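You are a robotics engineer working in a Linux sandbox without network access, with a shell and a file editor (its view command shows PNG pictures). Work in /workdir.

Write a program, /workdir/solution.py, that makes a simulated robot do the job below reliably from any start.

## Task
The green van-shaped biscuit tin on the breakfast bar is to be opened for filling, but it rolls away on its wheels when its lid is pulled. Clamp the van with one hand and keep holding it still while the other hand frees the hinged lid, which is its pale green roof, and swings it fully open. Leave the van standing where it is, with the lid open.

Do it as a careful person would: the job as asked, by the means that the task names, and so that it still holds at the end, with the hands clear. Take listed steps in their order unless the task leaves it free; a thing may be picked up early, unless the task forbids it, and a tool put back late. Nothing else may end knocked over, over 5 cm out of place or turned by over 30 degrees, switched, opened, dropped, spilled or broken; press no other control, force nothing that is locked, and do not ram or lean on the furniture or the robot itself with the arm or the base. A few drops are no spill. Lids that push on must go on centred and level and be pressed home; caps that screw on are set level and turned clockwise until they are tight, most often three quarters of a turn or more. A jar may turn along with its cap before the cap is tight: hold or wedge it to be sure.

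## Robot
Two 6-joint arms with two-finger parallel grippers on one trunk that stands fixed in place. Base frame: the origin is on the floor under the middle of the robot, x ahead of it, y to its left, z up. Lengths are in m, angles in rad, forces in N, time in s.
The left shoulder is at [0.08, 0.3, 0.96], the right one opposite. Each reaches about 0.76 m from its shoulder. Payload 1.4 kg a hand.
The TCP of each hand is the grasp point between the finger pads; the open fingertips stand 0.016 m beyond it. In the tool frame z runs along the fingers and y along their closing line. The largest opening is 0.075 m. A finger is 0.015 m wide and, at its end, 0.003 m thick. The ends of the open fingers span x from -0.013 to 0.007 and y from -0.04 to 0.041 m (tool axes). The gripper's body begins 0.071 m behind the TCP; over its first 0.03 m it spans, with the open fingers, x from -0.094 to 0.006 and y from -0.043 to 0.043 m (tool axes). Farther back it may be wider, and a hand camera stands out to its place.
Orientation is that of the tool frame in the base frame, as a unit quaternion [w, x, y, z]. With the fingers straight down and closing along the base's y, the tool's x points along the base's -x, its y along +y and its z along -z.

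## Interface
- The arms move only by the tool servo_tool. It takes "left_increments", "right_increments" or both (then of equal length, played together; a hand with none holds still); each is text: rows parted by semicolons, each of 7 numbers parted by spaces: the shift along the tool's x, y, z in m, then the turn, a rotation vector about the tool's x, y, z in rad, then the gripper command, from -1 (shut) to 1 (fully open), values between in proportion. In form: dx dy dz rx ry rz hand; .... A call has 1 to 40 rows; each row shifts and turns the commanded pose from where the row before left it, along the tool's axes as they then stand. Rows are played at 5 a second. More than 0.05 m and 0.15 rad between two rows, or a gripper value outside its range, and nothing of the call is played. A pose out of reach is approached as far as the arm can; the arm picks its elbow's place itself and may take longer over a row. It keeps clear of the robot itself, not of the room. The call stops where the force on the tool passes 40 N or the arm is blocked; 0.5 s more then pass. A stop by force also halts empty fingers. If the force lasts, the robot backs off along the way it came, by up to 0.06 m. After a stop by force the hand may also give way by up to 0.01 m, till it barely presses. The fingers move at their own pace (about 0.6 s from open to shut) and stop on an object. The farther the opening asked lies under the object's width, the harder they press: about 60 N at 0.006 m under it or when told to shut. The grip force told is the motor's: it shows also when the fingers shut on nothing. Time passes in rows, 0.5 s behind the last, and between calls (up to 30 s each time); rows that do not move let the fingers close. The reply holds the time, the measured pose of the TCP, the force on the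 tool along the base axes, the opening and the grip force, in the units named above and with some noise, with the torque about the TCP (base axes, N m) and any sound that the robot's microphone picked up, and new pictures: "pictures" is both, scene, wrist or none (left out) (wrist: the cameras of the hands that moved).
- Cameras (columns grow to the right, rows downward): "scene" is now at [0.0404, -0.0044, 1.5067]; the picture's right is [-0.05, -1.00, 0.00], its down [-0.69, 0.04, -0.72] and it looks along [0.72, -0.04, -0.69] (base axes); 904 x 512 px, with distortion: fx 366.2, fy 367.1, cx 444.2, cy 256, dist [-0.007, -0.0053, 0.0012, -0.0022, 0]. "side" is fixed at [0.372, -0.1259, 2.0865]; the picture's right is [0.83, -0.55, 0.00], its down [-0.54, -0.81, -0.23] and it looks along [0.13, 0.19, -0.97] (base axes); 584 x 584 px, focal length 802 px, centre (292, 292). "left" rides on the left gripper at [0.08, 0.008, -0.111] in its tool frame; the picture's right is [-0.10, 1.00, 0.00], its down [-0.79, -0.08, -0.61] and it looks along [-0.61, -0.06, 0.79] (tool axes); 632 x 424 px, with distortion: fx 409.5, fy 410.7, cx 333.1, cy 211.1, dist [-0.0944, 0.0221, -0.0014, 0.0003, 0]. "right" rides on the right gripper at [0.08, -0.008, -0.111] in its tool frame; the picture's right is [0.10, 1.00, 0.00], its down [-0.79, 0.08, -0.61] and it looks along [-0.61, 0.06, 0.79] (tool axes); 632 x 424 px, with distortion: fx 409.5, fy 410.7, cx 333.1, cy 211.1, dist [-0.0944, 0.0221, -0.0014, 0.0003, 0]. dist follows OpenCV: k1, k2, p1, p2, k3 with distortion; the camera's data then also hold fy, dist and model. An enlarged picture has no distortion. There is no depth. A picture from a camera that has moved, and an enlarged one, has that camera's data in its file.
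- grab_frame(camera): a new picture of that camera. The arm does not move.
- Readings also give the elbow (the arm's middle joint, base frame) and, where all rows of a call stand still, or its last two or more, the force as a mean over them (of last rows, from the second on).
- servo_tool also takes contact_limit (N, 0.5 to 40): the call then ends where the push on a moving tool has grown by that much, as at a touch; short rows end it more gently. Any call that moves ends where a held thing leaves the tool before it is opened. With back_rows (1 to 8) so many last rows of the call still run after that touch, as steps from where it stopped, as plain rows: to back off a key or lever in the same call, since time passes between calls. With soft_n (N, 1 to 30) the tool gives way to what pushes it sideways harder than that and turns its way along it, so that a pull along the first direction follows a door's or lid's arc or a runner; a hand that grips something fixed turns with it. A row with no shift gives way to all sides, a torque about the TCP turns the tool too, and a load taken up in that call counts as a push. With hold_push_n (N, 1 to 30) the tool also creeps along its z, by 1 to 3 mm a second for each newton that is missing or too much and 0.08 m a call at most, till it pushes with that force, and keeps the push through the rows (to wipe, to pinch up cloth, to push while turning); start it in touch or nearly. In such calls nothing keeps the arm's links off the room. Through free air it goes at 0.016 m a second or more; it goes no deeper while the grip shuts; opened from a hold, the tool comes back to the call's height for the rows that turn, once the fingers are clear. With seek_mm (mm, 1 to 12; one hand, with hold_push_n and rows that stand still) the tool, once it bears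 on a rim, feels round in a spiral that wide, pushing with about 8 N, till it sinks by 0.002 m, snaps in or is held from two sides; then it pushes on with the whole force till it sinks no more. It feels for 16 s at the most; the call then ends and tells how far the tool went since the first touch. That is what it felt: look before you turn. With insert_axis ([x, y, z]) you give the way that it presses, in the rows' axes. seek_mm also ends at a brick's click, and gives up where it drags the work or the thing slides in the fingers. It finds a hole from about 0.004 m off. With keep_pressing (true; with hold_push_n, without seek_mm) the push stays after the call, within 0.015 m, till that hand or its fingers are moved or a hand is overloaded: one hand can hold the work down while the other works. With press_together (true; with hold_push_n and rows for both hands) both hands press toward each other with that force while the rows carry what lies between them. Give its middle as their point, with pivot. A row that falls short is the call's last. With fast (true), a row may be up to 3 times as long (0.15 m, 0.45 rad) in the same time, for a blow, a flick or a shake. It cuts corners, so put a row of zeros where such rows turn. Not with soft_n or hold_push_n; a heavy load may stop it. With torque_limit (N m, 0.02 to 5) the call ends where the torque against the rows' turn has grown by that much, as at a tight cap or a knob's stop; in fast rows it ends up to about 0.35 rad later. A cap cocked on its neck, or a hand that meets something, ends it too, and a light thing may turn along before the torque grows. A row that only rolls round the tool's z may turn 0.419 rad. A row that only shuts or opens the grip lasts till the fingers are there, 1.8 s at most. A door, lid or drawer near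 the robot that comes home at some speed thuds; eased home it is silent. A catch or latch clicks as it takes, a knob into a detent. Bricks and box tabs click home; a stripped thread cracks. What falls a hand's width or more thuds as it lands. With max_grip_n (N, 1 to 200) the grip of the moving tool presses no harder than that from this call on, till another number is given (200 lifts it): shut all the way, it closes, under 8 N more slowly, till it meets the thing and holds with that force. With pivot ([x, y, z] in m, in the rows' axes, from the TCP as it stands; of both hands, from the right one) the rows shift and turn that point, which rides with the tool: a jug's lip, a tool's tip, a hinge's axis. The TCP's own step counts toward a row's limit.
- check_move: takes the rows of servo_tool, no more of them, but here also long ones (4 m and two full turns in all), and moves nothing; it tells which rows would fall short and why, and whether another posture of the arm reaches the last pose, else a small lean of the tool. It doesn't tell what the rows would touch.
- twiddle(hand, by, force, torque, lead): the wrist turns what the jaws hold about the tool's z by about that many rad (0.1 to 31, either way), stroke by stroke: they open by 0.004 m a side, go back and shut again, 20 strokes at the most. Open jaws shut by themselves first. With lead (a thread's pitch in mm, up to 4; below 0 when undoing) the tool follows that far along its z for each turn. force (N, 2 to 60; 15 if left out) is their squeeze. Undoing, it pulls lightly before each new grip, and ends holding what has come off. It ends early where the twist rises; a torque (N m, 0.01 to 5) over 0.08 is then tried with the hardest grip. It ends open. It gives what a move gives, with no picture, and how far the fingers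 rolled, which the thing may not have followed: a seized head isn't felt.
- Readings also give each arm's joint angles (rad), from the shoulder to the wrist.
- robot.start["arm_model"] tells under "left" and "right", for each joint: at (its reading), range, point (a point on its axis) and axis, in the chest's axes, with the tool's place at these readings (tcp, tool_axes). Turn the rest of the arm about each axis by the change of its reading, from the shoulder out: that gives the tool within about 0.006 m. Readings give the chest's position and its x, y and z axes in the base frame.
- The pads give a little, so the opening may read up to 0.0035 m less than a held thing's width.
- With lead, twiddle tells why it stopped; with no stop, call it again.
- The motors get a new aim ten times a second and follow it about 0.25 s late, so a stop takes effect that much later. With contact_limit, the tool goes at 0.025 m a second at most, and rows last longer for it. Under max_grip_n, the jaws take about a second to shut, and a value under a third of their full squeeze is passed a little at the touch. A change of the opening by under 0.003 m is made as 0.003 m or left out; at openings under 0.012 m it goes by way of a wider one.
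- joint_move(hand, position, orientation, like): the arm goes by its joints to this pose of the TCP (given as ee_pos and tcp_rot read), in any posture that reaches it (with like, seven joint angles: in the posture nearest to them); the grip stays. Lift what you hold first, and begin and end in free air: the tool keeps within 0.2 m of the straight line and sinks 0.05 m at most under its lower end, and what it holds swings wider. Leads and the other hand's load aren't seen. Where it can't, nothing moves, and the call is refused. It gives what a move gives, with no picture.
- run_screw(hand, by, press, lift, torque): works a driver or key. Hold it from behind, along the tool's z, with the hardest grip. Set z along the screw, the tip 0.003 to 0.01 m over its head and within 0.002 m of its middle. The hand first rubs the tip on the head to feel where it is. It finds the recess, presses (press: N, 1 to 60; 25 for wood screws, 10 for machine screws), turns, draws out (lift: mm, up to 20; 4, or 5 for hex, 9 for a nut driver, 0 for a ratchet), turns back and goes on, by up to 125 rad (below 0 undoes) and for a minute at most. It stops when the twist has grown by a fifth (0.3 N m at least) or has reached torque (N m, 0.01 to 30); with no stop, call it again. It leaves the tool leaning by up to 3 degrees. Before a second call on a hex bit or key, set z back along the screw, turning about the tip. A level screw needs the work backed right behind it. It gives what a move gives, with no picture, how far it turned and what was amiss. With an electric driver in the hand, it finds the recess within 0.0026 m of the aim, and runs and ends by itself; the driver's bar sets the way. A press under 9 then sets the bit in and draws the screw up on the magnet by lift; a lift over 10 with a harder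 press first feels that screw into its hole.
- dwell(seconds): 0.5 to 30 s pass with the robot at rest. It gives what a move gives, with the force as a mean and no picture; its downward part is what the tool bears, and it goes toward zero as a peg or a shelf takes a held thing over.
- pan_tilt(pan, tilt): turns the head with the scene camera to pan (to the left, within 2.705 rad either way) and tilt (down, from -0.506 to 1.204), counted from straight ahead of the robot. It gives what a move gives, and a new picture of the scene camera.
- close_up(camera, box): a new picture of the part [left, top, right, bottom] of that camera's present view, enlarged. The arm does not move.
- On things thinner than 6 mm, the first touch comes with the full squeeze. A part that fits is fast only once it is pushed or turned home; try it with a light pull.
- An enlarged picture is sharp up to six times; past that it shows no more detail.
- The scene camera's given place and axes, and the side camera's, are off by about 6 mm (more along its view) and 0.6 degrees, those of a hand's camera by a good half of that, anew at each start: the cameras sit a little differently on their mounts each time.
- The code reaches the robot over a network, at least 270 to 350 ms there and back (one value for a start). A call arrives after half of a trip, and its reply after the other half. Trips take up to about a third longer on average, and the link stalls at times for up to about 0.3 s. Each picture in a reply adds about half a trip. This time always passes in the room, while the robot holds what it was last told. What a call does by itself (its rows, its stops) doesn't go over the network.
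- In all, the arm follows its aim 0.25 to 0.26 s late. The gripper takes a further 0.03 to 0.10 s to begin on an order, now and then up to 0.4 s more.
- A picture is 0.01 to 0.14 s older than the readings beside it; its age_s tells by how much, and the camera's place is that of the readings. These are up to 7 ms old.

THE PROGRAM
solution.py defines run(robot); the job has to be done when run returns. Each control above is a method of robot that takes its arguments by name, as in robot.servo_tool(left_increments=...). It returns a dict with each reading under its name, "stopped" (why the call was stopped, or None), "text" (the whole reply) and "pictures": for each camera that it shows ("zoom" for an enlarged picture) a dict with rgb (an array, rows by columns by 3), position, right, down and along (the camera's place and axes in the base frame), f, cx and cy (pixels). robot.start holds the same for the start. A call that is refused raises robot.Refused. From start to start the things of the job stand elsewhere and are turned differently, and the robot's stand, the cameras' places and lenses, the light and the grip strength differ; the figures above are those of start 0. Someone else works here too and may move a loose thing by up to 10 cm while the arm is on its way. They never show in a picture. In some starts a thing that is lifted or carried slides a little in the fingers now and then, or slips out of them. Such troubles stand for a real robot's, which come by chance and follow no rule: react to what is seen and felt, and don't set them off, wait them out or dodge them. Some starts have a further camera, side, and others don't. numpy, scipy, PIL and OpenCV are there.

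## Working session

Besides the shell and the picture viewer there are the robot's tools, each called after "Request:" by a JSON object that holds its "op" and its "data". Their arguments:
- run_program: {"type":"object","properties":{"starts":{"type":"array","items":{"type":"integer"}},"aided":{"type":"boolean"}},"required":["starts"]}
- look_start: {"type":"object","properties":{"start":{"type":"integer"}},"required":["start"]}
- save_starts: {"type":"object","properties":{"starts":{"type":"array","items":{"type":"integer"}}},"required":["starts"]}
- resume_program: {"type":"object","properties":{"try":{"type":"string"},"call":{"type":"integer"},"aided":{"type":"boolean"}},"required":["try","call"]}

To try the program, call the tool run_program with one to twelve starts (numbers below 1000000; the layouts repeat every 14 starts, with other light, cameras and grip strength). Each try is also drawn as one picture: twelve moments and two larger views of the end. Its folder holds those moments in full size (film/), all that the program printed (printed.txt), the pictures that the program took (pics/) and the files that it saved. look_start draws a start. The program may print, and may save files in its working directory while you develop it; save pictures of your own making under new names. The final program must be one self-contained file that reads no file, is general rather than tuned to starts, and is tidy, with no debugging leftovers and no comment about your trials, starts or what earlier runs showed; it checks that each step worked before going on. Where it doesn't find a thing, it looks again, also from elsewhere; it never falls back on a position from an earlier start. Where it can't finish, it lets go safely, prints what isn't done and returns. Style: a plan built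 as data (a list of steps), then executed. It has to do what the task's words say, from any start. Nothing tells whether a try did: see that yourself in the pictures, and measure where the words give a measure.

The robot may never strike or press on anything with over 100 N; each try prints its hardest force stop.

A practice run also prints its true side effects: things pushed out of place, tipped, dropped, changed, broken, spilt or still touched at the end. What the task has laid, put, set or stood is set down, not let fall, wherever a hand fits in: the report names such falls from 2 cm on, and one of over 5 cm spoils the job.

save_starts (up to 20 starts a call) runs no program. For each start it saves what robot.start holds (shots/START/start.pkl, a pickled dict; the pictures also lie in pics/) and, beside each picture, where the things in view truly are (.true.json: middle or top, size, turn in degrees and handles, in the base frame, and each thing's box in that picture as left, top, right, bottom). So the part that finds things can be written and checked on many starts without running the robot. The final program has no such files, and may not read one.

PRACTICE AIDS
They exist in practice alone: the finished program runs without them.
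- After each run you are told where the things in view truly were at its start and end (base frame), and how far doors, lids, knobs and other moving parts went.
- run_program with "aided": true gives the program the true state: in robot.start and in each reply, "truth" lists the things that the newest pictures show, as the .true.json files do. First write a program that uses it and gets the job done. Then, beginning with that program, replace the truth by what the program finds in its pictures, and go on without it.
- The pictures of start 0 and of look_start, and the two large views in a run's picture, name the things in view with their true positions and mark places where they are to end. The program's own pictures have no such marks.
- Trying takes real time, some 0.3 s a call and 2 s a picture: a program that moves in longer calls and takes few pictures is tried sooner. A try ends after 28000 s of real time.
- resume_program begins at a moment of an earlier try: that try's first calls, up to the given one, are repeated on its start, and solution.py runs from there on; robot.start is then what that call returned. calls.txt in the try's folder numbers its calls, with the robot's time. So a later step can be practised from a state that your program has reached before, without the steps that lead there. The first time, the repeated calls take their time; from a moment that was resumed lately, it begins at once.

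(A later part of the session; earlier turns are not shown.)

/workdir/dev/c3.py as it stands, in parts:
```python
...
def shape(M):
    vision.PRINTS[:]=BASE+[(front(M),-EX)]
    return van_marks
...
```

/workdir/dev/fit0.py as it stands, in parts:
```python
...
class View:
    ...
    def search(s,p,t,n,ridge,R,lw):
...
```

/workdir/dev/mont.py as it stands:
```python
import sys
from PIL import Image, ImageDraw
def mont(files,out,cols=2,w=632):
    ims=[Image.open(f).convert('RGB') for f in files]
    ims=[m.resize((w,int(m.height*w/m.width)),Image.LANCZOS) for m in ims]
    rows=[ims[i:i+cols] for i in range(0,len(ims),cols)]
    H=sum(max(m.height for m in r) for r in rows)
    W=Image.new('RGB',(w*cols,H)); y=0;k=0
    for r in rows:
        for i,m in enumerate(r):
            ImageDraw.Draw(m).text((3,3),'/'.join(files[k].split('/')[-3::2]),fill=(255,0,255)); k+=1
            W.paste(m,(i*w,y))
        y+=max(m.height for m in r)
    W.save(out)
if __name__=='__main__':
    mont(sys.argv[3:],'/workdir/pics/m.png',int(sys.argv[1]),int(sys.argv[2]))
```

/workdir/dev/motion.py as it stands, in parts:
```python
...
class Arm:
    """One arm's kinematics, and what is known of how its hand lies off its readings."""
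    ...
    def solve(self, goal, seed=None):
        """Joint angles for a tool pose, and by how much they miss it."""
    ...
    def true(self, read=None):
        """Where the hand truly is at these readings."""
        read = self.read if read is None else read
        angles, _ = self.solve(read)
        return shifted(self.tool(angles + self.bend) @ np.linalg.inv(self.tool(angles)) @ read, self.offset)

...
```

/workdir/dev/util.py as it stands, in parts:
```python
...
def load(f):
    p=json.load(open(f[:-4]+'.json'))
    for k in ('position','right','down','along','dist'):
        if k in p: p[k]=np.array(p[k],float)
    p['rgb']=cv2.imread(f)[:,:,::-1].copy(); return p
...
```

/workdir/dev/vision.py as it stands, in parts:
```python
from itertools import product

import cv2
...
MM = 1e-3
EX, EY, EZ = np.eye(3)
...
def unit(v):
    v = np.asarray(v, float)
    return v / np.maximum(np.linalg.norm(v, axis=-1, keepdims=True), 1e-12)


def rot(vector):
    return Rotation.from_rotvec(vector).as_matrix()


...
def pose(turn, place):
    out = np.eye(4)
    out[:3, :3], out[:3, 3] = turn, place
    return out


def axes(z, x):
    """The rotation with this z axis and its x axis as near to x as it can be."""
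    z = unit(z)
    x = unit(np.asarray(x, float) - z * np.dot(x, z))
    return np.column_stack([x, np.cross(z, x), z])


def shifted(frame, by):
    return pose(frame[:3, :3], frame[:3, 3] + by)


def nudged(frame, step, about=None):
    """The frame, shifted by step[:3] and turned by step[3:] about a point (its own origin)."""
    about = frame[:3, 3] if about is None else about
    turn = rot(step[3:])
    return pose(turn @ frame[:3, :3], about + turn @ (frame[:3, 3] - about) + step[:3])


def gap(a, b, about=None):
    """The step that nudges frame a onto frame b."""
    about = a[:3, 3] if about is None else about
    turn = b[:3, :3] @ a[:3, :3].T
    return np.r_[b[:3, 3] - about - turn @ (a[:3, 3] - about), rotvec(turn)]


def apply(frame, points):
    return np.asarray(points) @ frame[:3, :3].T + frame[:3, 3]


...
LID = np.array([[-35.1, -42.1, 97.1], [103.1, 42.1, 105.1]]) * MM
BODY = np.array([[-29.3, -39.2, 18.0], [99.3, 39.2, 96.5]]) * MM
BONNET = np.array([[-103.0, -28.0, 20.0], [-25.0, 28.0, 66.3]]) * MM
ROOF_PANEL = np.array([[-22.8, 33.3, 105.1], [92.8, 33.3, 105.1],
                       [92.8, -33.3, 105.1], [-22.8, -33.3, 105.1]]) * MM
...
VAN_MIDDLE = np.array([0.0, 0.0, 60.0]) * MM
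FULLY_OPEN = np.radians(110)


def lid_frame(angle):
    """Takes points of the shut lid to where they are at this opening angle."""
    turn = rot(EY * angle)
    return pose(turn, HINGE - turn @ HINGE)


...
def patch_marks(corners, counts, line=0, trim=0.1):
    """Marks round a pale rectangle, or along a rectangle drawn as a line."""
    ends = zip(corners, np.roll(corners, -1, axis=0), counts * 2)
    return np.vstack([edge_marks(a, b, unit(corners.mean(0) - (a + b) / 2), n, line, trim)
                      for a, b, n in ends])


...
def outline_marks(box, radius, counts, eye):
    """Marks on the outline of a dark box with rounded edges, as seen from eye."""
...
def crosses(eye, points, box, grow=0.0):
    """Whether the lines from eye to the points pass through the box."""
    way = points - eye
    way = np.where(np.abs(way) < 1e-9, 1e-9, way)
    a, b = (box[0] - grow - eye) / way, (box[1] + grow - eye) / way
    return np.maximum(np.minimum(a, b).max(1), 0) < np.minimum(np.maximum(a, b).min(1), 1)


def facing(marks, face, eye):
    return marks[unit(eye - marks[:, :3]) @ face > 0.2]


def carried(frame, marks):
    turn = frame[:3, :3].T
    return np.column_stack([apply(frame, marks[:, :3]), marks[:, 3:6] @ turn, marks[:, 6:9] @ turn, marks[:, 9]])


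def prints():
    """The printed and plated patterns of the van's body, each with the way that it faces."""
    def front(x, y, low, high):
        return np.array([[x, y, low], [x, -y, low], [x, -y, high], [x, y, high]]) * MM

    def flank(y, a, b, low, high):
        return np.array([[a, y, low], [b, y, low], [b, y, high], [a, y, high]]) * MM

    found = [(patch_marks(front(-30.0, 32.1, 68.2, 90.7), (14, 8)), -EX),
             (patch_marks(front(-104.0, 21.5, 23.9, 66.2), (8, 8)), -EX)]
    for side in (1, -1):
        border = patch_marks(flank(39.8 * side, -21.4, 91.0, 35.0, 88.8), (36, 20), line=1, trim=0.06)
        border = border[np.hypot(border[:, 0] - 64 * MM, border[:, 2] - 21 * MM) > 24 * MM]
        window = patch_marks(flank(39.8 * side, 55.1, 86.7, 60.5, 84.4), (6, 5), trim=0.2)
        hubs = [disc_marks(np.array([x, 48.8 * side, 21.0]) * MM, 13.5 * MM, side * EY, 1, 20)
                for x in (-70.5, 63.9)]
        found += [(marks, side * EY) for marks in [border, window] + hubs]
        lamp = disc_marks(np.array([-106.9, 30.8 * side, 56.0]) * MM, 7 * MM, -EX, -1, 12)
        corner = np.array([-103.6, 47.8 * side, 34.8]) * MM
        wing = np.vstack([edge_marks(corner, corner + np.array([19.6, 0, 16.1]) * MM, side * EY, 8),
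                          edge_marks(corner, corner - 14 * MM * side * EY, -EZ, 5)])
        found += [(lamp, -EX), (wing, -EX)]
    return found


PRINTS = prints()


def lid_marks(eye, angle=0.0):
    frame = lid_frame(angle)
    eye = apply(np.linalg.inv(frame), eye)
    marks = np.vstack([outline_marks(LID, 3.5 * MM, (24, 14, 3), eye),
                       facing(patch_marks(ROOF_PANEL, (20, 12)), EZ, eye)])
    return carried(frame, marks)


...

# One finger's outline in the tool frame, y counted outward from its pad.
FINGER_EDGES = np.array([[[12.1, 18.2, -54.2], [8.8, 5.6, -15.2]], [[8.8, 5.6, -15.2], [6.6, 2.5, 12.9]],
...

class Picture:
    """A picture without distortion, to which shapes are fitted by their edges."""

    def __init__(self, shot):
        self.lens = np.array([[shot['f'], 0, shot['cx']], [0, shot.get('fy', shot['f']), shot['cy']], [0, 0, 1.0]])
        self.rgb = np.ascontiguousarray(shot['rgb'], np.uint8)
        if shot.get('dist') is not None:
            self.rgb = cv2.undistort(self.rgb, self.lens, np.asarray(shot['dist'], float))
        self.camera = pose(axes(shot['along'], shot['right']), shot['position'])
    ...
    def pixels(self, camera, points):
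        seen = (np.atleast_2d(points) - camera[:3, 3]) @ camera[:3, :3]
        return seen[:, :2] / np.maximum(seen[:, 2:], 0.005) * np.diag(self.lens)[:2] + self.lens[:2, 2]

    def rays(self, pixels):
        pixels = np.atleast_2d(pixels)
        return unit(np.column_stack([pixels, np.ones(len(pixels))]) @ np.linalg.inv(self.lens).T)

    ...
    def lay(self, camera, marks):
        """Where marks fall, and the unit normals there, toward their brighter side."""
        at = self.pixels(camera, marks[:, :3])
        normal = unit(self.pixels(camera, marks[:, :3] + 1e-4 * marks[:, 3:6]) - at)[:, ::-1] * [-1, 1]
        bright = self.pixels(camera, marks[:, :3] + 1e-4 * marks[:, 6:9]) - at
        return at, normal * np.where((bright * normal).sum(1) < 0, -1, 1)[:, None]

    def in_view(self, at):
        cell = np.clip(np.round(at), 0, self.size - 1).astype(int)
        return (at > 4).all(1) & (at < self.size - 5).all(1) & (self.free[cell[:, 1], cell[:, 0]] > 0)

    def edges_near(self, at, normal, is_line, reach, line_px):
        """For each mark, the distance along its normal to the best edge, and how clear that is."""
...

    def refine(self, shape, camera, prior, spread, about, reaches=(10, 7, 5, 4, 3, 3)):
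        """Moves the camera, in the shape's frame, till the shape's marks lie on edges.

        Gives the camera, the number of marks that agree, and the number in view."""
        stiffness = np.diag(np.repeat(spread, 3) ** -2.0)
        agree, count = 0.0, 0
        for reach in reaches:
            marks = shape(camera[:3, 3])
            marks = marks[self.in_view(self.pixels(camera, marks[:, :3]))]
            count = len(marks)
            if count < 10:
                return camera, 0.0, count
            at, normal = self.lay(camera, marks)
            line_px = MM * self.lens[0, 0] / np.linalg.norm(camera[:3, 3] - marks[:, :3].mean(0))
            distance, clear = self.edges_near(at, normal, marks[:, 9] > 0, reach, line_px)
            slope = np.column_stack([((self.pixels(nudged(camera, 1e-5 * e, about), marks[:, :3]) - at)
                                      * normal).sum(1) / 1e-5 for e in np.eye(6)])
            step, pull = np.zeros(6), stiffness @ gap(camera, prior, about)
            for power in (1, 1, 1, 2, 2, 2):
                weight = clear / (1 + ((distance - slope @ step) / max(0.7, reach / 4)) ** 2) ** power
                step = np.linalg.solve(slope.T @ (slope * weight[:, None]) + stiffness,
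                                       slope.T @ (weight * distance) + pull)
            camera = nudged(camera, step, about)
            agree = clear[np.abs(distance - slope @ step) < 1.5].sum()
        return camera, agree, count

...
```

View /workdir/pics/m.png

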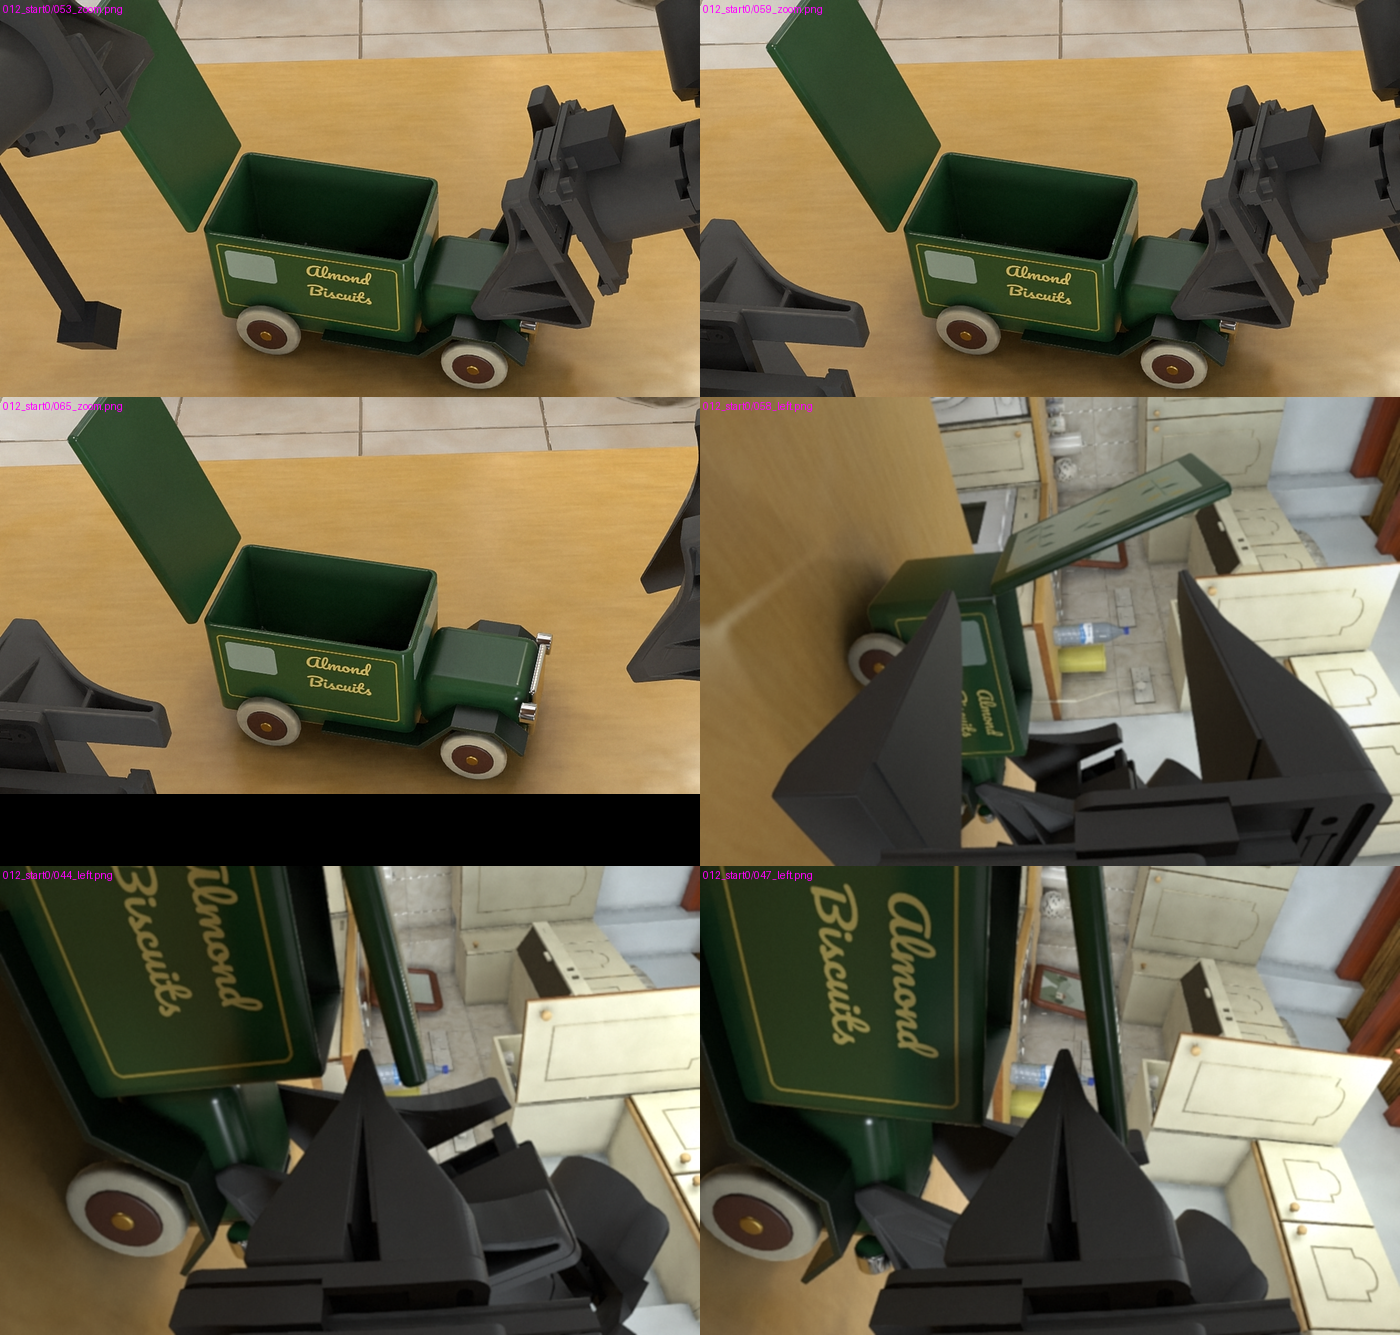

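```bash
cd /workdir/dev && cat vision.py motion.py > lib.py && cat > r2.py <<'E'
from lib import *
import pickle
d=pickle.load(open('../shots/0/start.pkl','rb')); L,R=Arm('left',d),Arm('right',d)
print(L.limits.T,R.limits.T)
def hold_pose(V,x,z,e=30):
    e=np.radians(e); return V@pose(axes([np.cos(e),0,-np.sin(e)],-EZ),[x,0,z])
def lid_pose(V,x,y,z,yaw=.1): return V@pose(axes([np.sin(yaw),-np.cos(yaw),0],EX),[x,y,z])
def margin(arm,poses,seed):
    m=9
    for p in poses:
        seed,miss=arm.solve(p,seed)
        if miss>1e-3: return -miss
        m=min(m,np.minimum(seed-arm.limits[:,0],arm.limits[:,1]-seed).min())
    return m
for yaw in (55,75,95):
  print('yaw',yaw)
  for x in (.44,.48,.55,.62,.66,.70,.73):
    out=[]
    for y in (-.17,-.07,.02,.12):
        V=pose(rot(EZ*np.radians(yaw)),[x,y,.92]); Vi=np.linalg.inv(V)
        r=[margin(R,[hold_pose(V,*p,e) for p in ((-.17,.14),(-.115,.095),(-.08,.066))],[.25,.59,1.35,.35,.64,-.65]) for e in (35,30,25,20)]
        A=lid_pose(V,-.015,.03,.092)
        l=margin(L,[lid_pose(V,.06,.13,.125),lid_pose(V,-.04,.09,.09),lid_pose(V,-.04,.03,.08)]+[V@lid_frame(a)@Vi@A for a in (.2,.8,1.4,1.95)]+[shifted(V@lid_frame(1.8)@Vi@A,V[:3,1]*.06)],[0.5,0.2,1.8,-0.5,1.57,-1])
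        out.append(' '.join('%5.2f'%v for v in r)+' L%5.2f'%l)
    print(x,' | '.join(out))
E
python3 r2.py; python3 mont.py 3 520 $(ls ../runs/012_start{5,7}/pics/*zoom.png)
```

```text
[[-2.58309 -1.53589  0.03491 -1.53589  0.03491 -2.05949]
 [ 3.01942  2.05949  3.05433  1.53589  3.10669  2.05949]] [[-2.58309 -1.53589  0.03491 -1.53589  0.03491 -2.05949]
 [ 3.01942  2.05949  3.05433  1.53589  3.10669  2.05949]]
yaw 55
0.44  0.29  0.30  0.31  0.31 L 0.49 |  0.72  0.72  0.64  0.56 L 0.37 |  0.96  0.86  0.77  0.68 L 0.15 |  1.09  1.03  0.93  0.83 L 0.01
0.48  0.38  0.43  0.43  0.34 L 0.49 |  0.77  0.72  0.65  0.57 L 0.40 |  0.98  0.98  0.89  0.80 L 0.25 |  1.09  1.14  1.03  0.93 L 0.12
0.55  0.47  0.55  0.47  0.38 L 0.49 |  0.79  0.73  0.66  0.59 L 0.47 |  0.97  0.93  0.88  0.84 L 0.35 |  1.05  1.15  1.12  1.09 L 0.29
0.62  0.44  0.56  0.50  0.42 L 0.49 |  0.74  0.73  0.66  0.60 L 0.49 |  0.89  0.90  0.85  0.80 L 0.44 |  0.88  1.07  1.05  1.02 L 0.36
0.66  0.36  0.51  0.51  0.44 L-0.02 |  0.66  0.73  0.67  0.61 L 0.43 |  0.80  0.88  0.84  0.79 L 0.49 | -0.00  0.69  0.92  0.99 L 0.42
0.7 -0.00  0.34  0.53  0.45 L-0.01 |  0.51  0.72  0.67  0.61 L-0.01 | -0.00  0.63  0.82  0.78 L-0.02 | -0.00 -0.00 -0.00  0.68 L-0.02
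0.73 -0.02 -0.01 -0.00  0.46 L-0.03 | -0.01 -0.00  0.64  0.62 L-0.03 | -0.01 -0.00  0.34  0.72 L-0.01 | -0.02 -0.01 -0.01 -0.01 L-0.04
yaw 75
0.44 -0.02 -0.03 -0.03 -0.03 L 0.35 |  0.22  0.24  0.25  0.25 L 0.40 |  0.61  0.60  0.52  0.44 L 0.29 |  0.87  0.80  0.74  0.68 L 0.05
0.48 -0.02 -0.02 -0.02 -0.03 L 0.42 |  0.21  0.24  0.27  0.30 L 0.49 |  0.57  0.60  0.51  0.43 L 0.37 |  0.81  0.77  0.71  0.65 L 0.13
0.55 -0.02 -0.02 -0.02 -0.02 L 0.49 |  0.10  0.16  0.23  0.29 L 0.49 |  0.44  0.57  0.51  0.43 L 0.47 |  0.65  0.73  0.66  0.60 L 0.32
0.62 -0.06 -0.06 -0.06 -0.03 L-0.01 | -0.02 -0.03 -0.01 -0.01 L 0.49 | -0.01  0.21  0.47  0.42 L 0.49 | -0.01 -0.00  0.63  0.57 L 0.43
0.66 -0.06 -0.05 -0.05 -0.04 L-0.04 | -0.04 -0.03 -0.02 -0.02 L 0.49 | -0.03 -0.02 -0.01 -0.00 L 0.49 | -0.03 -0.02 -0.01 -0.00 L 0.49
0.7 -0.07 -0.07 -0.06 -0.05 L-0.02 | -0.06 -0.05 -0.04 -0.03 L 0.49 | -0.05 -0.04 -0.03 -0.02 L 0.49 | -0.05 -0.04 -0.03 -0.02 L 0.49
0.73 -0.08 -0.08 -0.08 -0.07 L-0.03 | -0.07 -0.06 -0.06 -0.05 L-0.01 | -0.07 -0.06 -0.05 -0.04 L 0.49 | -0.07 -0.06 -0.05 -0.04 L 0.49
yaw 95
0.44 -0.07 -0.07 -0.08 -0.08 L-0.01 | -0.04 -0.04 -0.04 -0.04 L 0.00 | -0.01 -0.01 -0.01 -0.01 L 0.06 |  0.21  0.31  0.42  0.35 L 0.19
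0.48 -0.07 -0.08 -0.08 -0.08 L-0.01 | -0.04 -0.04 -0.04 -0.05 L 0.10 | -0.02 -0.02 -0.02 -0.02 L 0.18 | -0.00  0.06  0.21  0.35 L 0.31
0.55 -0.08 -0.09 -0.09 -0.09 L-0.03 | -0.06 -0.06 -0.06 -0.06 L 0.25 | -0.04 -0.04 -0.03 -0.03 L 0.33 | -0.04 -0.03 -0.03 -0.02 L 0.47
0.62 -0.10 -0.11 -0.11 -0.11 L-0.05 | -0.09 -0.08 -0.08 -0.08 L-0.01 | -0.08 -0.07 -0.07 -0.06 L 0.45 | -0.08 -0.07 -0.06 -0.05 L 0.49
0.66 -0.12 -0.12 -0.12 -0.11 L-0.07 | -0.11 -0.10 -0.10 -0.09 L-0.03 | -0.10 -0.09 -0.09 -0.08 L 0.49 | -0.10 -0.09 -0.08 -0.07 L 0.49
0.7 -0.15 -0.14 -0.13 -0.12 L-0.00 | -0.13 -0.12 -0.12 -0.11 L-0.02 | -0.12 -0.11 -0.11 -0.10 L 0.40 | -0.12 -0.11 -0.10 -0.09 L 0.49
0.73 -0.16 -0.15 -0.15 -0.13 L-0.02 | -0.14 -0.14 -0.13 -0.11 L-0.04 | -0.14 -0.13 -0.12 -0.11 L-0.02 | -0.14 -0.13 -0.12 -0.11 L 0.49
```

View /workdir/pics/m.png

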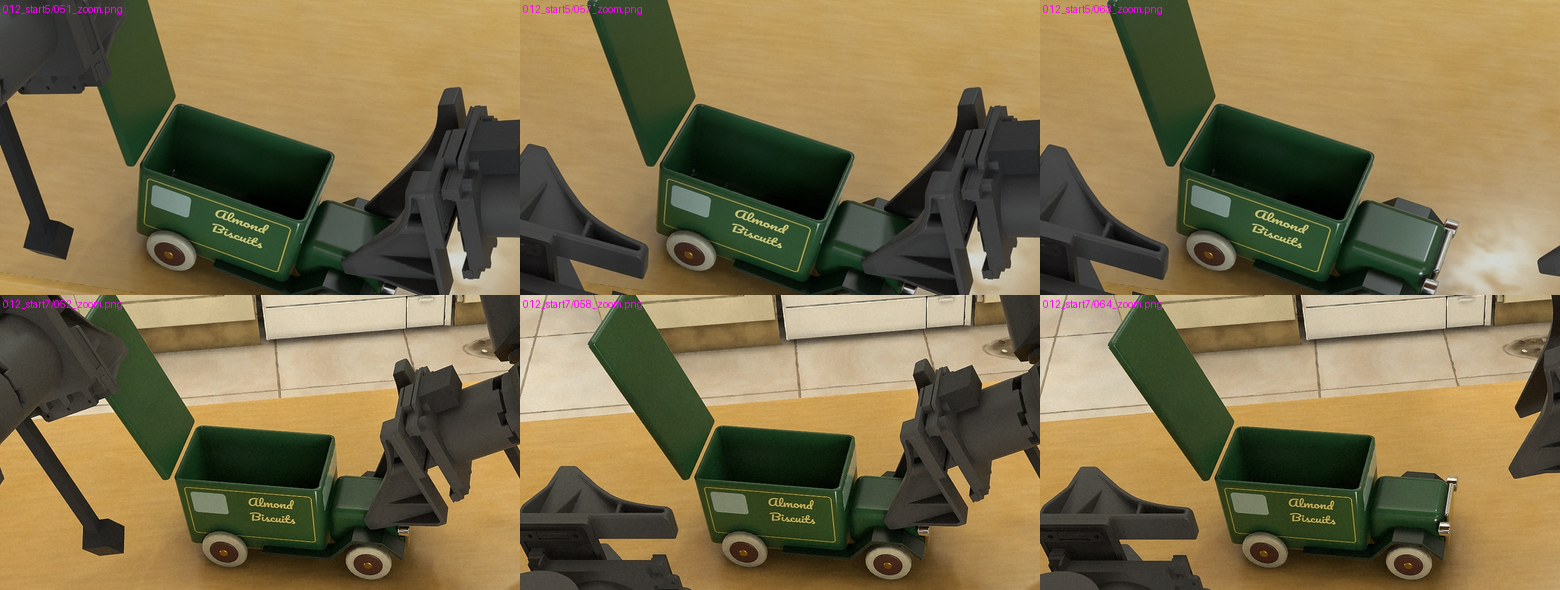

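```bash
cd /workdir/dev && cat > r3.py <<'E'
exec(open('r2.py').read().split('for yaw in')[0])
def hp(V,x,z,e,s):
    e,s=np.radians([e,s]); return V@pose(rot(-EZ*s)@axes([np.cos(e),0,-np.sin(e)],-EZ),[x,0,z])
for name,p,e,s in [('grip',(-.08,.066),30,0),('grip',(-.08,.066),25,0),('grip',(-.072,.066),20,0),('grip',(-.08,.066),30,5),('grip',(-.08,.066),30,10),('grip',(-.08,.066),25,10),('grip',(-.08,.066),25,20),('over',(-.08,.08),30,0),('look',(-.115,.095),30,0),('look',(-.115,.095),25,10),('hover',(-.17,.14),25,15),('hover',(-.17,.14),25,25)]:
    out=[]
    for y in (-.17,-.12,-.07,-.02,.02,.07,.12):
        best=0
        for x in np.arange(.44,.76,.01):
            V=pose(rot(EZ*np.radians(75)),[x,y,.92])
            q,m=R.solve(hp(V,*p,e,s),[.25,.59,1.35,.35,.64,-.65])
            if m<1e-3: best=x
        out.append('%.2f'%best)
    print(name,p,e,s,out)
V=pose(rot(EZ*np.radians(75)),[.55,-.17,.92]); print(R.solve(hp(V,-.08,.066,30,0),[.25,.59,1.35,.35,.64,-.65]))
V=pose(rot(EZ*np.radians(75)),[.68,0,.92]); print(R.solve(hp(V,-.08,.066,30,0),[.25,.59,1.35,.35,.64,-.65]))
V=pose(rot(EZ*np.radians(75)),[.621,-.073,.92]); print(R.solve(hp(V,-.08,.066,30,0),[.25,.59,1.35,.35,.64,-.65]))
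print(R.pivots,R.spins,R.zero)
E
python3 r3.py
```

```text
[[-2.58309 -1.53589  0.03491 -1.53589  0.03491 -2.05949]
 [ 3.01942  2.05949  3.05433  1.53589  3.10669  2.05949]] [[-2.58309 -1.53589  0.03491 -1.53589  0.03491 -2.05949]
 [ 3.01942  2.05949  3.05433  1.53589  3.10669  2.05949]]
grip (-0.08, 0.066) 30 0 ['0.61', '0.63', '0.63', '0.64', '0.64', '0.63', '0.61']
grip (-0.08, 0.066) 25 0 ['0.62', '0.64', '0.65', '0.65', '0.65', '0.64', '0.63']
grip (-0.072, 0.066) 20 0 ['0.63', '0.65', '0.66', '0.67', '0.66', '0.66', '0.64']
grip (-0.08, 0.066) 30 5 ['0.63', '0.65', '0.65', '0.65', '0.65', '0.64', '0.63']
grip (-0.08, 0.066) 30 10 ['0.65', '0.66', '0.67', '0.67', '0.66', '0.65', '0.64']
grip (-0.08, 0.066) 25 10 ['0.67', '0.68', '0.69', '0.69', '0.68', '0.67', '0.66']
grip (-0.08, 0.066) 25 20 ['0.70', '0.71', '0.71', '0.71', '0.71', '0.69', '0.67']
over (-0.08, 0.08) 30 0 ['0.60', '0.62', '0.63', '0.63', '0.63', '0.62', '0.61']
look (-0.115, 0.095) 30 0 ['0.57', '0.61', '0.62', '0.63', '0.63', '0.63', '0.62']
look (-0.115, 0.095) 25 10 ['0.65', '0.67', '0.68', '0.68', '0.68', '0.68', '0.66']
hover (-0.17, 0.14) 25 15 ['0.63', '0.66', '0.68', '0.69', '0.69', '0.69', '0.68']
hover (-0.17, 0.14) 25 25 ['0.68', '0.70', '0.71', '0.72', '0.72', '0.71', '0.70']
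(array([-0.1476061 ,  0.63271005,  1.15046189,  1.16359522,  0.53479673,
       -1.34535103]), np.float64(1.8883437614613816e-05))
(array([ 0.18439798,  1.23761935,  0.15      ,  1.01346928,  0.68411147,
       -0.73955457]), np.float64(0.02434161615416889))
(array([ 0.06261948,  0.89690852,  0.72520046,  1.01507981,  0.60791378,
       -0.97875912]), np.float64(1.5248347563374987e-05))
[[ 0.0599 -0.3     0.9191]
 [ 0.076  -0.3118  0.96  ]
 [ 0.081  -0.3154  1.2239]
 [ 0.2802 -0.4614  1.2751]
 [ 0.3124 -0.485   1.2014]
 [ 0.2806 -0.462   1.1658]] [[ 0.00000000e+00  0.00000000e+00  1.00000000e+00]
 [ 5.90921362e-01  8.06729164e-01  0.00000000e+00]
 [ 5.90921362e-01  8.06729164e-01  0.00000000e+00]
 [ 5.90921362e-01  8.06729164e-01  0.00000000e+00]
 [-8.06715594e-01  5.90911422e-01 -5.80011212e-03]
 [ 4.99978779e-04 -9.19960953e-03 -9.99957558e-01]] [-0.63216  0.02304  1.58354  1.52926  1.57795 -0.62745]
```

```bash
cd /workdir/dev && cp vision.py vision_old.py && cp motion.py motion_old.py && python3 - <<'E'
s=open('vision.py').read()
s=s.replace('''from itertools import product
''','''"""Opens the van-shaped biscuit tin.

One hand clamps the van's bonnet from the front. The other slips its shut fingers between the
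bonnet and the lid's front lip, spreads them to free the lid, and leads the lid round its hinge
to the stop. The head camera finds the van and measures the lid's angle; each hand is placed
by its own camera, since the arms' readings are off by more than the job allows.
"""
from collections import namedtuple
from functools import partial
from itertools import product
''')
s=s.replace('''FULLY_OPEN = np.radians(110)
''','''FULLY_OPEN = np.radians(110)
VAN_ROOM = np.array(list(product((-120, 165), (-55, 55), (0, 235)))) * MM   # holds the van at any lid angle
GREEN_AREA = 0.018                                                          # of its outline from above, m2
''')
s=s.replace("found += [(lamp, -EX), (wing, -EX)]","found += [(lamp, -EX), (wing, unit(EZ - 2 * EX))]")
a=s.index('def lid_marks'); b=s.index("# One finger's outline")
s=s[:a]+'''def lid_marks(eye, angle):
    """The marks of the lid at this angle that show from eye."""
    frame = lid_frame(angle)
    inner_eye = apply(np.linalg.inv(frame), eye)
    outline = carried(frame, outline_marks(LID, 3.5 * MM, (24, 14, 3), inner_eye))
    before_body = crosses(eye, eye + 3 * (outline[:, :3] - eye), BODY, MM)
    return np.vstack([outline[~before_body], carried(frame, facing(ROOF_MARKS, EZ, inner_eye))])


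def body_marks(eye, angle):
    """The marks of the body that show from eye, with the lid at this angle."""
    outline = outline_marks(BODY, 5.5 * MM, (12, 8, 12), eye)
    marks = np.vstack([outline[outline[:, 2] > 50 * MM]] + [facing(m, face, eye) for m, face in PRINTS])
    points, to_lid = marks[:, :3], np.linalg.inv(lid_frame(angle))
    hidden = (crosses(eye, points, BODY, -3 * MM) | crosses(eye, points, BONNET, -2 * MM)
              | crosses(apply(to_lid, eye), apply(to_lid, points), LID))
    return marks[~hidden]


def van_marks(eye, angle):
    return np.vstack([lid_marks(eye, angle), body_marks(eye, angle)])


'''+s[b:]
s=s.replace('''PRINTS = prints()
''','''PRINTS = prints()
ROOF_MARKS = patch_marks(ROOF_PANEL, (20, 12))
''')
a=s.index("    def refine(")
s=s[:a]+'''    def px_per_mm(self, camera, point):
        return MM * self.lens[0, 0] / max(np.dot(point - camera[:3, 3], camera[:3, 2]), 0.03)

    def compare(self, camera, marks, reach):
        """The marks in view, where they fall, their normals, and what edges_near() finds there."""
        marks = marks[self.in_view(self.pixels(camera, marks[:, :3]))]
        if len(marks) < 10:
            return None
        at, normal = self.lay(camera, marks)
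        line_px = self.px_per_mm(camera, marks[:, :3].mean(0))
        return (marks, at, normal) + self.edges_near(at, normal, marks[:, 9] > 0, reach, line_px)

    def refine(self, shape, camera, prior, spread, about, reaches):
        """Moves the camera, in the shape's frame, till the shape's marks lie on edges."""
        stiffness = np.diag(np.asarray(spread, float) ** -2)
        for reach in reaches:
            found = self.compare(camera, shape(camera[:3, 3]), reach)
            if found is None:
                return Fit(camera, 0.0, 0)
            marks, at, normal, distance, clear = found
            slope = np.column_stack([((self.pixels(nudged(camera, 1e-5 * e, about), marks[:, :3]) - at)
                                      * normal).sum(1) / 1e-5 for e in np.eye(6)])
            step, pull = np.zeros(6), stiffness @ gap(camera, prior, about)
            for power in (1, 1, 1, 2, 2, 2):
                weight = clear / (1 + ((distance - slope @ step) / max(0.7, reach / 4)) ** 2) ** power
                step = np.linalg.solve(slope.T @ (slope * weight[:, None]) + stiffness,
                                       slope.T @ (weight * distance) + pull)
            camera = nudged(camera, step, about)
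        near = max(1.0, 0.75 * self.px_per_mm(camera, marks[:, :3].mean(0)))
        return Fit(camera, clear[np.abs(distance - slope @ step) < near].sum(), len(marks))

    def edge_maps(self, cell, border):
        """For each of WAYS directions, a small picture of the edges that brighten that way."""
        small = cv2.resize(self.light, None, fx=1 / cell, fy=1 / cell, interpolation=cv2.INTER_AREA)
        gx, gy = cv2.Sobel(small, cv2.CV_32F, 1, 0) / 4, cv2.Sobel(small, cv2.CV_32F, 0, 1) / 4
        free = cv2.resize(self.free, small.shape[::-1], interpolation=cv2.INTER_NEAREST)
        maps = []
        for angle in np.arange(WAYS) * 2 * np.pi / WAYS:
            c, s = np.cos(angle), np.sin(angle)
            edge = (np.clip(gx * c + gy * s - np.abs(gy * c - gx * s), 0, 1.2) * free).astype(np.float32)
            maps.append(np.pad(cv2.GaussianBlur(cv2.dilate(edge, np.ones((2, 2))), (0, 0), 0.8), border))
        return maps

    def guesses(self, shape, priors, search, cell):
        """Cameras near the priors for which the van falls roughly on edges, the best first."""
        n = int(np.ceil(search.span / MM * self.px_per_mm(priors[0], VAN_MIDDLE) / cell))
        maps, size, found = self.edge_maps(cell, 2 * n), 2 * n + 1, []
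        for prior, roll, scale, across, upward in product(priors, search.rolls, search.scales,
                                                          search.orbits, search.orbits):
            away = prior[:3, 3] - VAN_MIDDLE
            turn = unit(away) * roll + prior[:3, :2] @ [across, upward]
            trial = nudged(prior, np.r_[away * (scale - 1), turn], VAN_MIDDLE)
            marks = shape(trial[:3, 3])
            at, normal = self.lay(trial, marks)
            ways = np.round(np.arctan2(normal[:, 1], normal[:, 0]) * WAYS / (2 * np.pi)).astype(int)
            votes = np.zeros((size, size), np.float32)
            for (x, y), way, thin in zip(np.floor((at + 0.5) / cell).astype(int) + n, ways, marks[:, 9]):
                if 0 <= x <= maps[0].shape[1] - size and 0 <= y <= maps[0].shape[0] - size:
                    for k in ((way, way + WAYS // 2) if thin else (way,)):
                        votes += maps[k % WAYS][y:y + size, x:x + size] * (0.7 if thin else 1)
            row, column = np.unravel_index(votes.argmax(), votes.shape)
            middle = self.pixels(trial, VAN_MIDDLE)[0]
            old, new = self.rays([middle, middle + cell * np.array([column - n, row - n])])
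            found.append((votes.max(), pose(trial[:3, :3] @ rot(np.cross(new, old)), trial[:3, 3]), prior))
        return [guess[1:] for guess in sorted(found, key=lambda guess: -guess[0])]

    def fit(self, shape, priors, search):
        """The camera in the van's frame that suits the picture best, searched round the priors."""
        cell = int(np.clip(np.round(2 * self.px_per_mm(priors[0], VAN_MIDDLE)), 1, 4))
        reaches = [max(2, round(cell * k)) for k in (3.3, 2.3, 1.7, 1.3, 1, 1)]
        starts = [(priors[0], priors[0])] + self.guesses(shape, priors, search, cell)[:8]
        fits = [self.refine(shape, start, prior, search.spread, VAN_MIDDLE, reaches) for start, prior in starts]
        return max(fits, key=lambda fit: fit.agreeing - 0.25 * fit.count)

    def lid_angle(self, camera):
        """The lid's angle as this camera in the van's frame sees it, or None."""
        near = max(1.0, self.px_per_mm(camera, VAN_MIDDLE))
        scores = {}
        for angle in np.radians(np.arange(-1, 116, 0.5)):
            found = self.compare(camera, lid_marks(camera[:3, 3], angle), int(2 * near + 1))
            if found:
                distance, clear = found[3:]
                scores[angle] = (clear * np.exp(-0.5 * (distance / near) ** 2)).sum() - 0.25 * len(clear)
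        angle = max(scores, key=scores.get, default=None)
        return angle if angle is not None and scores[angle] > 12 else None

    def green_places(self, height=None):
        """Where the middle of the van would be for each large patch of green paint.

        Without the height of the bar, a patch's distance is judged from its size."""
        red, green, blue = cv2.split(cv2.GaussianBlur(self.rgb, (0, 0), 1).astype(np.float32))
        paint = ((green > 1.2 * red + 2) & (green > 1.1 * blue + 2)).astype(np.uint8)
        paint = cv2.morphologyEx(paint, cv2.MORPH_CLOSE, np.ones((7, 7), np.uint8))
        hulls = [cv2.convexHull(c) for c in cv2.findContours(paint, cv2.RETR_EXTERNAL, cv2.CHAIN_APPROX_SIMPLE)[0]]
        places = []
        for patch in sorted((cv2.moments(hull) for hull in hulls), key=lambda m: -m['m00'])[:3]:
            if patch['m00'] < 150:
                break
            ray = self.rays([patch['m10'] / patch['m00'], patch['m01'] / patch['m00']])[0]
            way = self.camera[:3, :3] @ ray
            if height is None:
                distance = self.lens[0, 0] * np.sqrt(GREEN_AREA / (patch['m00'] * ray[2] ** 3))
            else:
                distance = (height + VAN_MIDDLE[2] - self.camera[2, 3]) / min(way[2], -1e-3)
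            places.append(self.camera[:3, 3] + way * distance)
        return [place for place in places if np.linalg.norm(place[:2]) < 1.2]

    def van(self, camera):
        """The van's frame, set upright, from this picture's camera in that frame."""
        frame = self.camera @ np.linalg.inv(camera)
        return upright(apply(frame, VAN_MIDDLE), np.arctan2(frame[1, 0], frame[0, 0]))

    def spot(self, angle, height=None):
        """The van's frame, wherever it stands in the picture and however it is turned, or None."""
        for place in self.green_places(height):
            priors = [np.linalg.inv(upright(place, yaw)) @ self.camera for yaw in np.radians(np.arange(0, 360, 8))]
            fit = self.fit(partial(van_marks, angle=angle), priors, ANYWHERE)
            if fit.holds(0.4):
                return self.van(fit.camera)
        return None
'''
s=s.replace('''class Picture:''','''WAYS = 16

# How far a fit looks: its prior's spread, the span across the picture (m), and the trials round a prior.
Search = namedtuple('Search', 'spread span rolls scales orbits')
ANYWHERE = Search([0.1] * 3 + [0.007, 0.007, 0.2], 0.04, [0], np.geomspace(0.75, 1.3, 9), [0])
FROM_HEAD = Search([0.02] * 3 + [0.005, 0.005, 0.1], 0.02, [-0.04, 0, 0.04], [0.96, 1, 1.04], [0])
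FIRST_SIGHT = Search([0.02] * 3 + [0.07] * 3, 0.06, [-0.1, -0.05, 0, 0.05, 0.1],
                     [0.9, 0.95, 1, 1.05, 1.1], [-0.06, 0, 0.06])
NEXT_SIGHT = Search([0.008] * 3 + [0.025] * 3, 0.02, [-0.03, 0, 0.03], [0.94, 0.97, 1, 1.03, 1.06], [0])


class Fit(namedtuple('Fit', 'camera agreeing count')):
    """A camera in a shape's frame, the number of marks that lie on edges, and the number in view."""

    def holds(self, share):
        return self.agreeing >= max(30, share * self.count)


class Picture:''')
s=s.replace('''def lid_frame(angle):''','''def upright(middle, yaw):
    """The frame of a van that stands with its middle here."""
    return pose(rot(EZ * yaw), middle - VAN_MIDDLE)


def lid_frame(angle):''')
open('vision.py','w').write(s)
E
cat > t2.py <<'E'
from vision import *
import pickle,json,sys,time,glob,os
np.set_printoptions(precision=1,suppress=True,linewidth=200)
cam=sys.argv[1]
for s in sorted(int(os.path.basename(p)) for p in glob.glob('../shots/*'))[int(sys.argv[2]):]:
    d=pickle.load(open(f'../shots/{s}/start.pkl','rb')); t=[x for x in json.load(open(f'../shots/{s}/pics/000_scene.true.json'))['things'] if x['name'].startswith('van')][0]
    if cam not in d['pictures']: print(s,'none'); continue
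    P=Picture(d['pictures'][cam]); t0=time.time(); pl=P.green_places(); c=np.r_[t['centre'][:2],.98]
    out=[]
    for place in pl[:1]:
        pri=[np.linalg.inv(upright(place,y))@P.camera for y in np.radians(np.arange(0,360,8))]
        f=P.fit(partial(van_marks,angle=0),pri,ANYWHERE); V=P.van(f.camera)
        print(s,len(pl),'ratio %.2f'%(np.linalg.norm(c-P.camera[:3,3])/np.linalg.norm(place-P.camera[:3,3])),round(f.agreeing),f.count,(apply(V,VAN_MIDDLE)-c)*1e3,'%.1f'%np.degrees(np.arctan2(V[1,0],V[0,0])),'%.1fs'%(time.time()-t0))
    if not pl: print(s,'no place')
E
(python3 t2.py scene 0 > /tmp/a.txt & python3 t2.py side 0 > /tmp/b.txt; wait); paste /tmp/a.txt /tmp/b.txt
```

```text
0 1 ratio 0.97 242 305 [2.8 3.7 5.6] 75.2 1.8s	0 1 ratio 0.97 127 128 [ -0.6   0.3 -10.9] 75.1 1.5s
1 1 ratio 1.06 245 306 [ 1.1  0.6 -6.9] 74.7 1.8s	1 1 ratio 0.89 208 247 [-3.1 -2.8 -4. ] 74.6 1.5s
2 1 ratio 0.92 245 305 [  7.7  -0.2 -11.5] 75.0 2.1s	2 1 ratio 0.87 222 301 [-0.5 -5.7  1.2] 74.5 1.6s
3 1 ratio 1.05 235 306 [15.2 -9.3  3. ] 74.9 1.9s	3 1 ratio 1.01 208 289 [ 5.  -8.3  3.4] 74.6 1.7s
4 1 ratio 1.06 248 327 [-10.2   0.3  -3.8] 74.6 1.9s	4 1 ratio 0.94 131 166 [ -6.7  -5.6 -13.9] 74.8 1.3s
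5 1 ratio 0.96 241 312 [ 4.2 -0.4 -7.6] 75.2 1.8s	5 1 ratio 0.97 145 168 [-2.2  8.  -4.1] 74.8 1.3s
6 1 ratio 0.82 235 305 [ 6.7  7.8 -4.7] 75.7 1.8s	6 1 ratio 1.03 234 291 [ 1.2 -1.4 -4.3] 74.5 1.5s
7 1 ratio 0.95 241 304 [  4.9 -10.1  -5.3] 75.8 1.8s	7 1 ratio 0.75 125 288 [ 168.4  178.1 -622.4] 165.6 1.6s
8 1 ratio 1.04 230 304 [-5.   5.8 -4.9] 74.9 1.9s	8 1 ratio 1.01 218 289 [-3.7  1.8 -4.1] 74.7 1.6s
9 1 ratio 0.79 249 308 [ 0.1 -0.7 -1.1] 75.0 1.8s	9 1 ratio 0.45 120 288 [ 216.7 -296.3 -870.5] 74.7 1.5s
10 1 ratio 0.72 245 306 [ 11.5  11.9 -11.9] 75.8 1.8s	10 1 ratio 0.94 119 142 [ -7.1  -4.3 -13.4] 75.1 1.3s
11 1 ratio 0.86 231 307 [-0.4  3.2 -6.9] 74.8 1.8s	11 1 ratio 0.96 127 130 [-2.3  0.2 -7.7] 75.3 1.3s
12 1 ratio 0.84 218 306 [-0.7  2.5 -2. ] 74.4 1.8s	12 1 ratio 1.01 231 295 [ 3.3  8.7 -6.6] 74.5 1.7s
13 1 ratio 1.05 256 305 [ 9.4  1.7 -1.4] 75.2 1.9s	13 1 ratio 0.96 194 232 [-10.3   4.7  -7. ] 75.1 1.5s
14 1 ratio 0.83 254 305 [-0.9  0.3  6.4] 75.4 1.8s	14 1 ratio 0.97 119 142 [-0.3 -4.1  1.1] 75.3 1.4s
15 1 ratio 0.74 260 304 [-5.1  0.2  0.9] 75.1 2.0s	15 1 ratio 0.93 90 103 [ 1.9  7.3 -3.2] 74.5 1.6s
16 1 ratio 1.06 249 307 [-4.5  4.3  3.5] 75.7 1.9s	16 1 ratio 0.96 193 232 [-1.4 -3.8 -3.8] 75.5 1.7s
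17 1 ratio 0.79 250 305 [  4.5   6.6 -14.9] 75.6 1.8s	17 1 ratio 0.83 128 130 [ 7.5 -0.1  0.3] 74.7 1.4s
18 1 ratio 0.96 236 305 [-3.5  6.7 -1.3] 75.4 1.9s	18 1 ratio 0.96 126 142 [-3.9 -1.5 -8.7] 74.7 1.3s
19 1 ratio 0.81 251 312 [ 4.2 11.  -5.8] 74.8 1.9s	19 1 ratio 0.98 243 302 [12.6  0.7 -9.4] 75.2 1.5s
20 1 ratio 0.83 239 304 [-0.9  5.3  7.4] 75.0 1.8s	20 1 ratio 0.93 129 166 [-8.1 -0.  -4.8] 74.6 1.4s
21 1 ratio 0.95 240 303 [ 1.6 -6.8 -4.9] 74.7 1.7s	21 1 ratio 1.02 281 385 [-0.4  6.9 -6.6] 75.0 1.8s
22 1 ratio 1.00 253 303 [ 3.3 13.1  8.8] 75.9 1.8s	22 1 ratio 0.98 185 211 [-1.8 -5.3  0.6] 74.9 1.6s
23 1 ratio 0.94 242 307 [  7.4  -1.7 -11.4] 75.7 1.8s	23 1 ratio 0.96 122 142 [5.7 1.1 2.1] 75.3 1.4s
24 1 ratio 0.90 238 304 [  7.7  -2.2 -12.7] 74.9 1.8s	24 1 ratio 0.95 132 166 [ 1.9 -0.5 -2.7] 75.1 1.4s
25 1 ratio 0.78 234 305 [7.9 0.8 2.8] 75.0 1.8s	25 1 ratio 0.95 122 166 [-8.7 -3.9 -8.3] 74.6 1.3s
26 1 ratio 0.98 256 303 [ 8.1 -1.8  2.3] 74.7 1.9s	26 1 ratio 0.98 125 142 [-1.  -2.5 -8.2] 75.0 1.3s
27 1 ratio 0.82 242 304 [18.8 -6.4  1.4] 75.0 1.8s	27 1 ratio 0.92 189 212 [ 1.8 -3.6 -0.1] 75.1 1.7s
28 1 ratio 0.96 240 304 [-3.   5.2 -6.6] 75.8 1.8s	28 1 ratio 0.83 183 211 [ 1.5  1.6 -3.5] 74.6 1.6s
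29 1 ratio 0.81 263 306 [ 6.4  1.9 -2. ] 75.3 1.8s	29 1 ratio 0.85 98 302 [ -60.  -156.4 -473. ] -16.1 1.6s
30 1 ratio 1.06 248 307 [-7.6  5.4 -1.6] 75.1 1.8s	30 1 ratio 0.98 197 232 [-2.1 -0.5 -2.6] 75.1 1.6s
31 1 ratio 0.90 255 304 [10.3 -2.1  0.4] 74.8 1.9s	31 1 ratio 0.96 119 142 [ 1.1 -7.   0.5] 74.8 1.3s
32 1 ratio 0.97 232 305 [ 9.4  1.8 -5.6] 75.2 1.9s	32 1 ratio 0.95 142 152 [  1.    1.3 -13.3] 75.4 1.3s
33 1 ratio 0.90 247 307 [ 2.3 -6.   4.3] 73.8 1.8s	33 1 ratio 0.93 241 302 [ 8.2 -5.5 -2. ] 74.7 1.8s
```

```bash
cd /workdir/dev && cat > t3.py <<'E'
from vision import *
import pickle,json
np.set_printoptions(precision=2,suppress=True,linewidth=220)
D=[]
for s in range(34):
    d=pickle.load(open(f'../shots/{s}/start.pkl','rb')); t=[x for x in json.load(open(f'../shots/{s}/pics/000_scene.true.json'))['things'] if x['name'].startswith('van')][0]
    D.append(({c:Picture(d['pictures'][c]) for c in('scene','side')},np.r_[t['centre'][:2],.98]))
for kr,kb,k in ((1.2,1.1,7),(1.1,1.05,7),(1.05,1.0,7),(1.0,1.0,7),(1.1,1.05,13),(1.05,1.05,13)):
  for cam in('scene','side'):
    out=[];rank=[]
    for Ps,c in D:
        P=Ps[cam]; r,g,b=cv2.split(cv2.GaussianBlur(P.rgb,(0,0),1).astype(np.float32))
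        m=cv2.morphologyEx(((g>kr*r+2)&(g>kb*b+2)).astype(np.uint8),cv2.MORPH_CLOSE,np.ones((k,k),np.uint8))
        ms=sorted((cv2.moments(cv2.convexHull(h)) for h in cv2.findContours(m,cv2.RETR_EXTERNAL,cv2.CHAIN_APPROX_SIMPLE)[0]),key=lambda m:-m['m00'])
        uv=P.pixels(P.camera,c)[0]; ms=[m for m in ms if m['m00']>100]
        i=int(np.argmin([np.hypot(m['m10']/m['m00']-uv[0],m['m01']/m['m00']-uv[1]) for m in ms])); p=ms[i]; ray=P.rays([p['m10']/p['m00'],p['m01']/p['m00']])[0]
        out.append(np.linalg.norm(c-P.camera[:3,3])/(P.lens[0,0]*np.sqrt(.018/(p['m00']*ray[2]**3)))); rank.append(i)
    print(kr,kb,k,cam,np.percentile(out,[0,10,50,90,100]),max(rank))
E
python3 t3.py
```

```text
1.2 1.1 7 scene [0.72 0.79 0.93 1.06 1.06] 0
1.2 1.1 7 side [0.45 0.84 0.96 1.01 1.03] 0
1.1 1.05 7 scene [0.95 1.04 1.06 1.08 1.09] 0
1.1 1.05 7 side [0.87 0.96 0.99 1.05 1.06] 0
1.05 1.0 7 scene [1.04 1.06 1.08 1.1  1.1 ] 6
1.05 1.0 7 side [0.88 0.97 1.01 1.06 1.07] 0
1.0 1.0 7 scene [1.04 1.07 1.09 1.11 1.13] 5
1.0 1.0 7 side [0.9  0.99 1.02 1.07 1.08] 0
1.1 1.05 13 scene [0.95 1.04 1.06 1.08 1.09] 0
1.1 1.05 13 side [0.87 0.96 1.   1.05 1.06] 0
1.05 1.05 13 scene [1.04 1.06 1.08 1.1  1.1 ] 4
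1.05 1.05 13 side [0.88 0.98 1.01 1.06 1.07] 0
```

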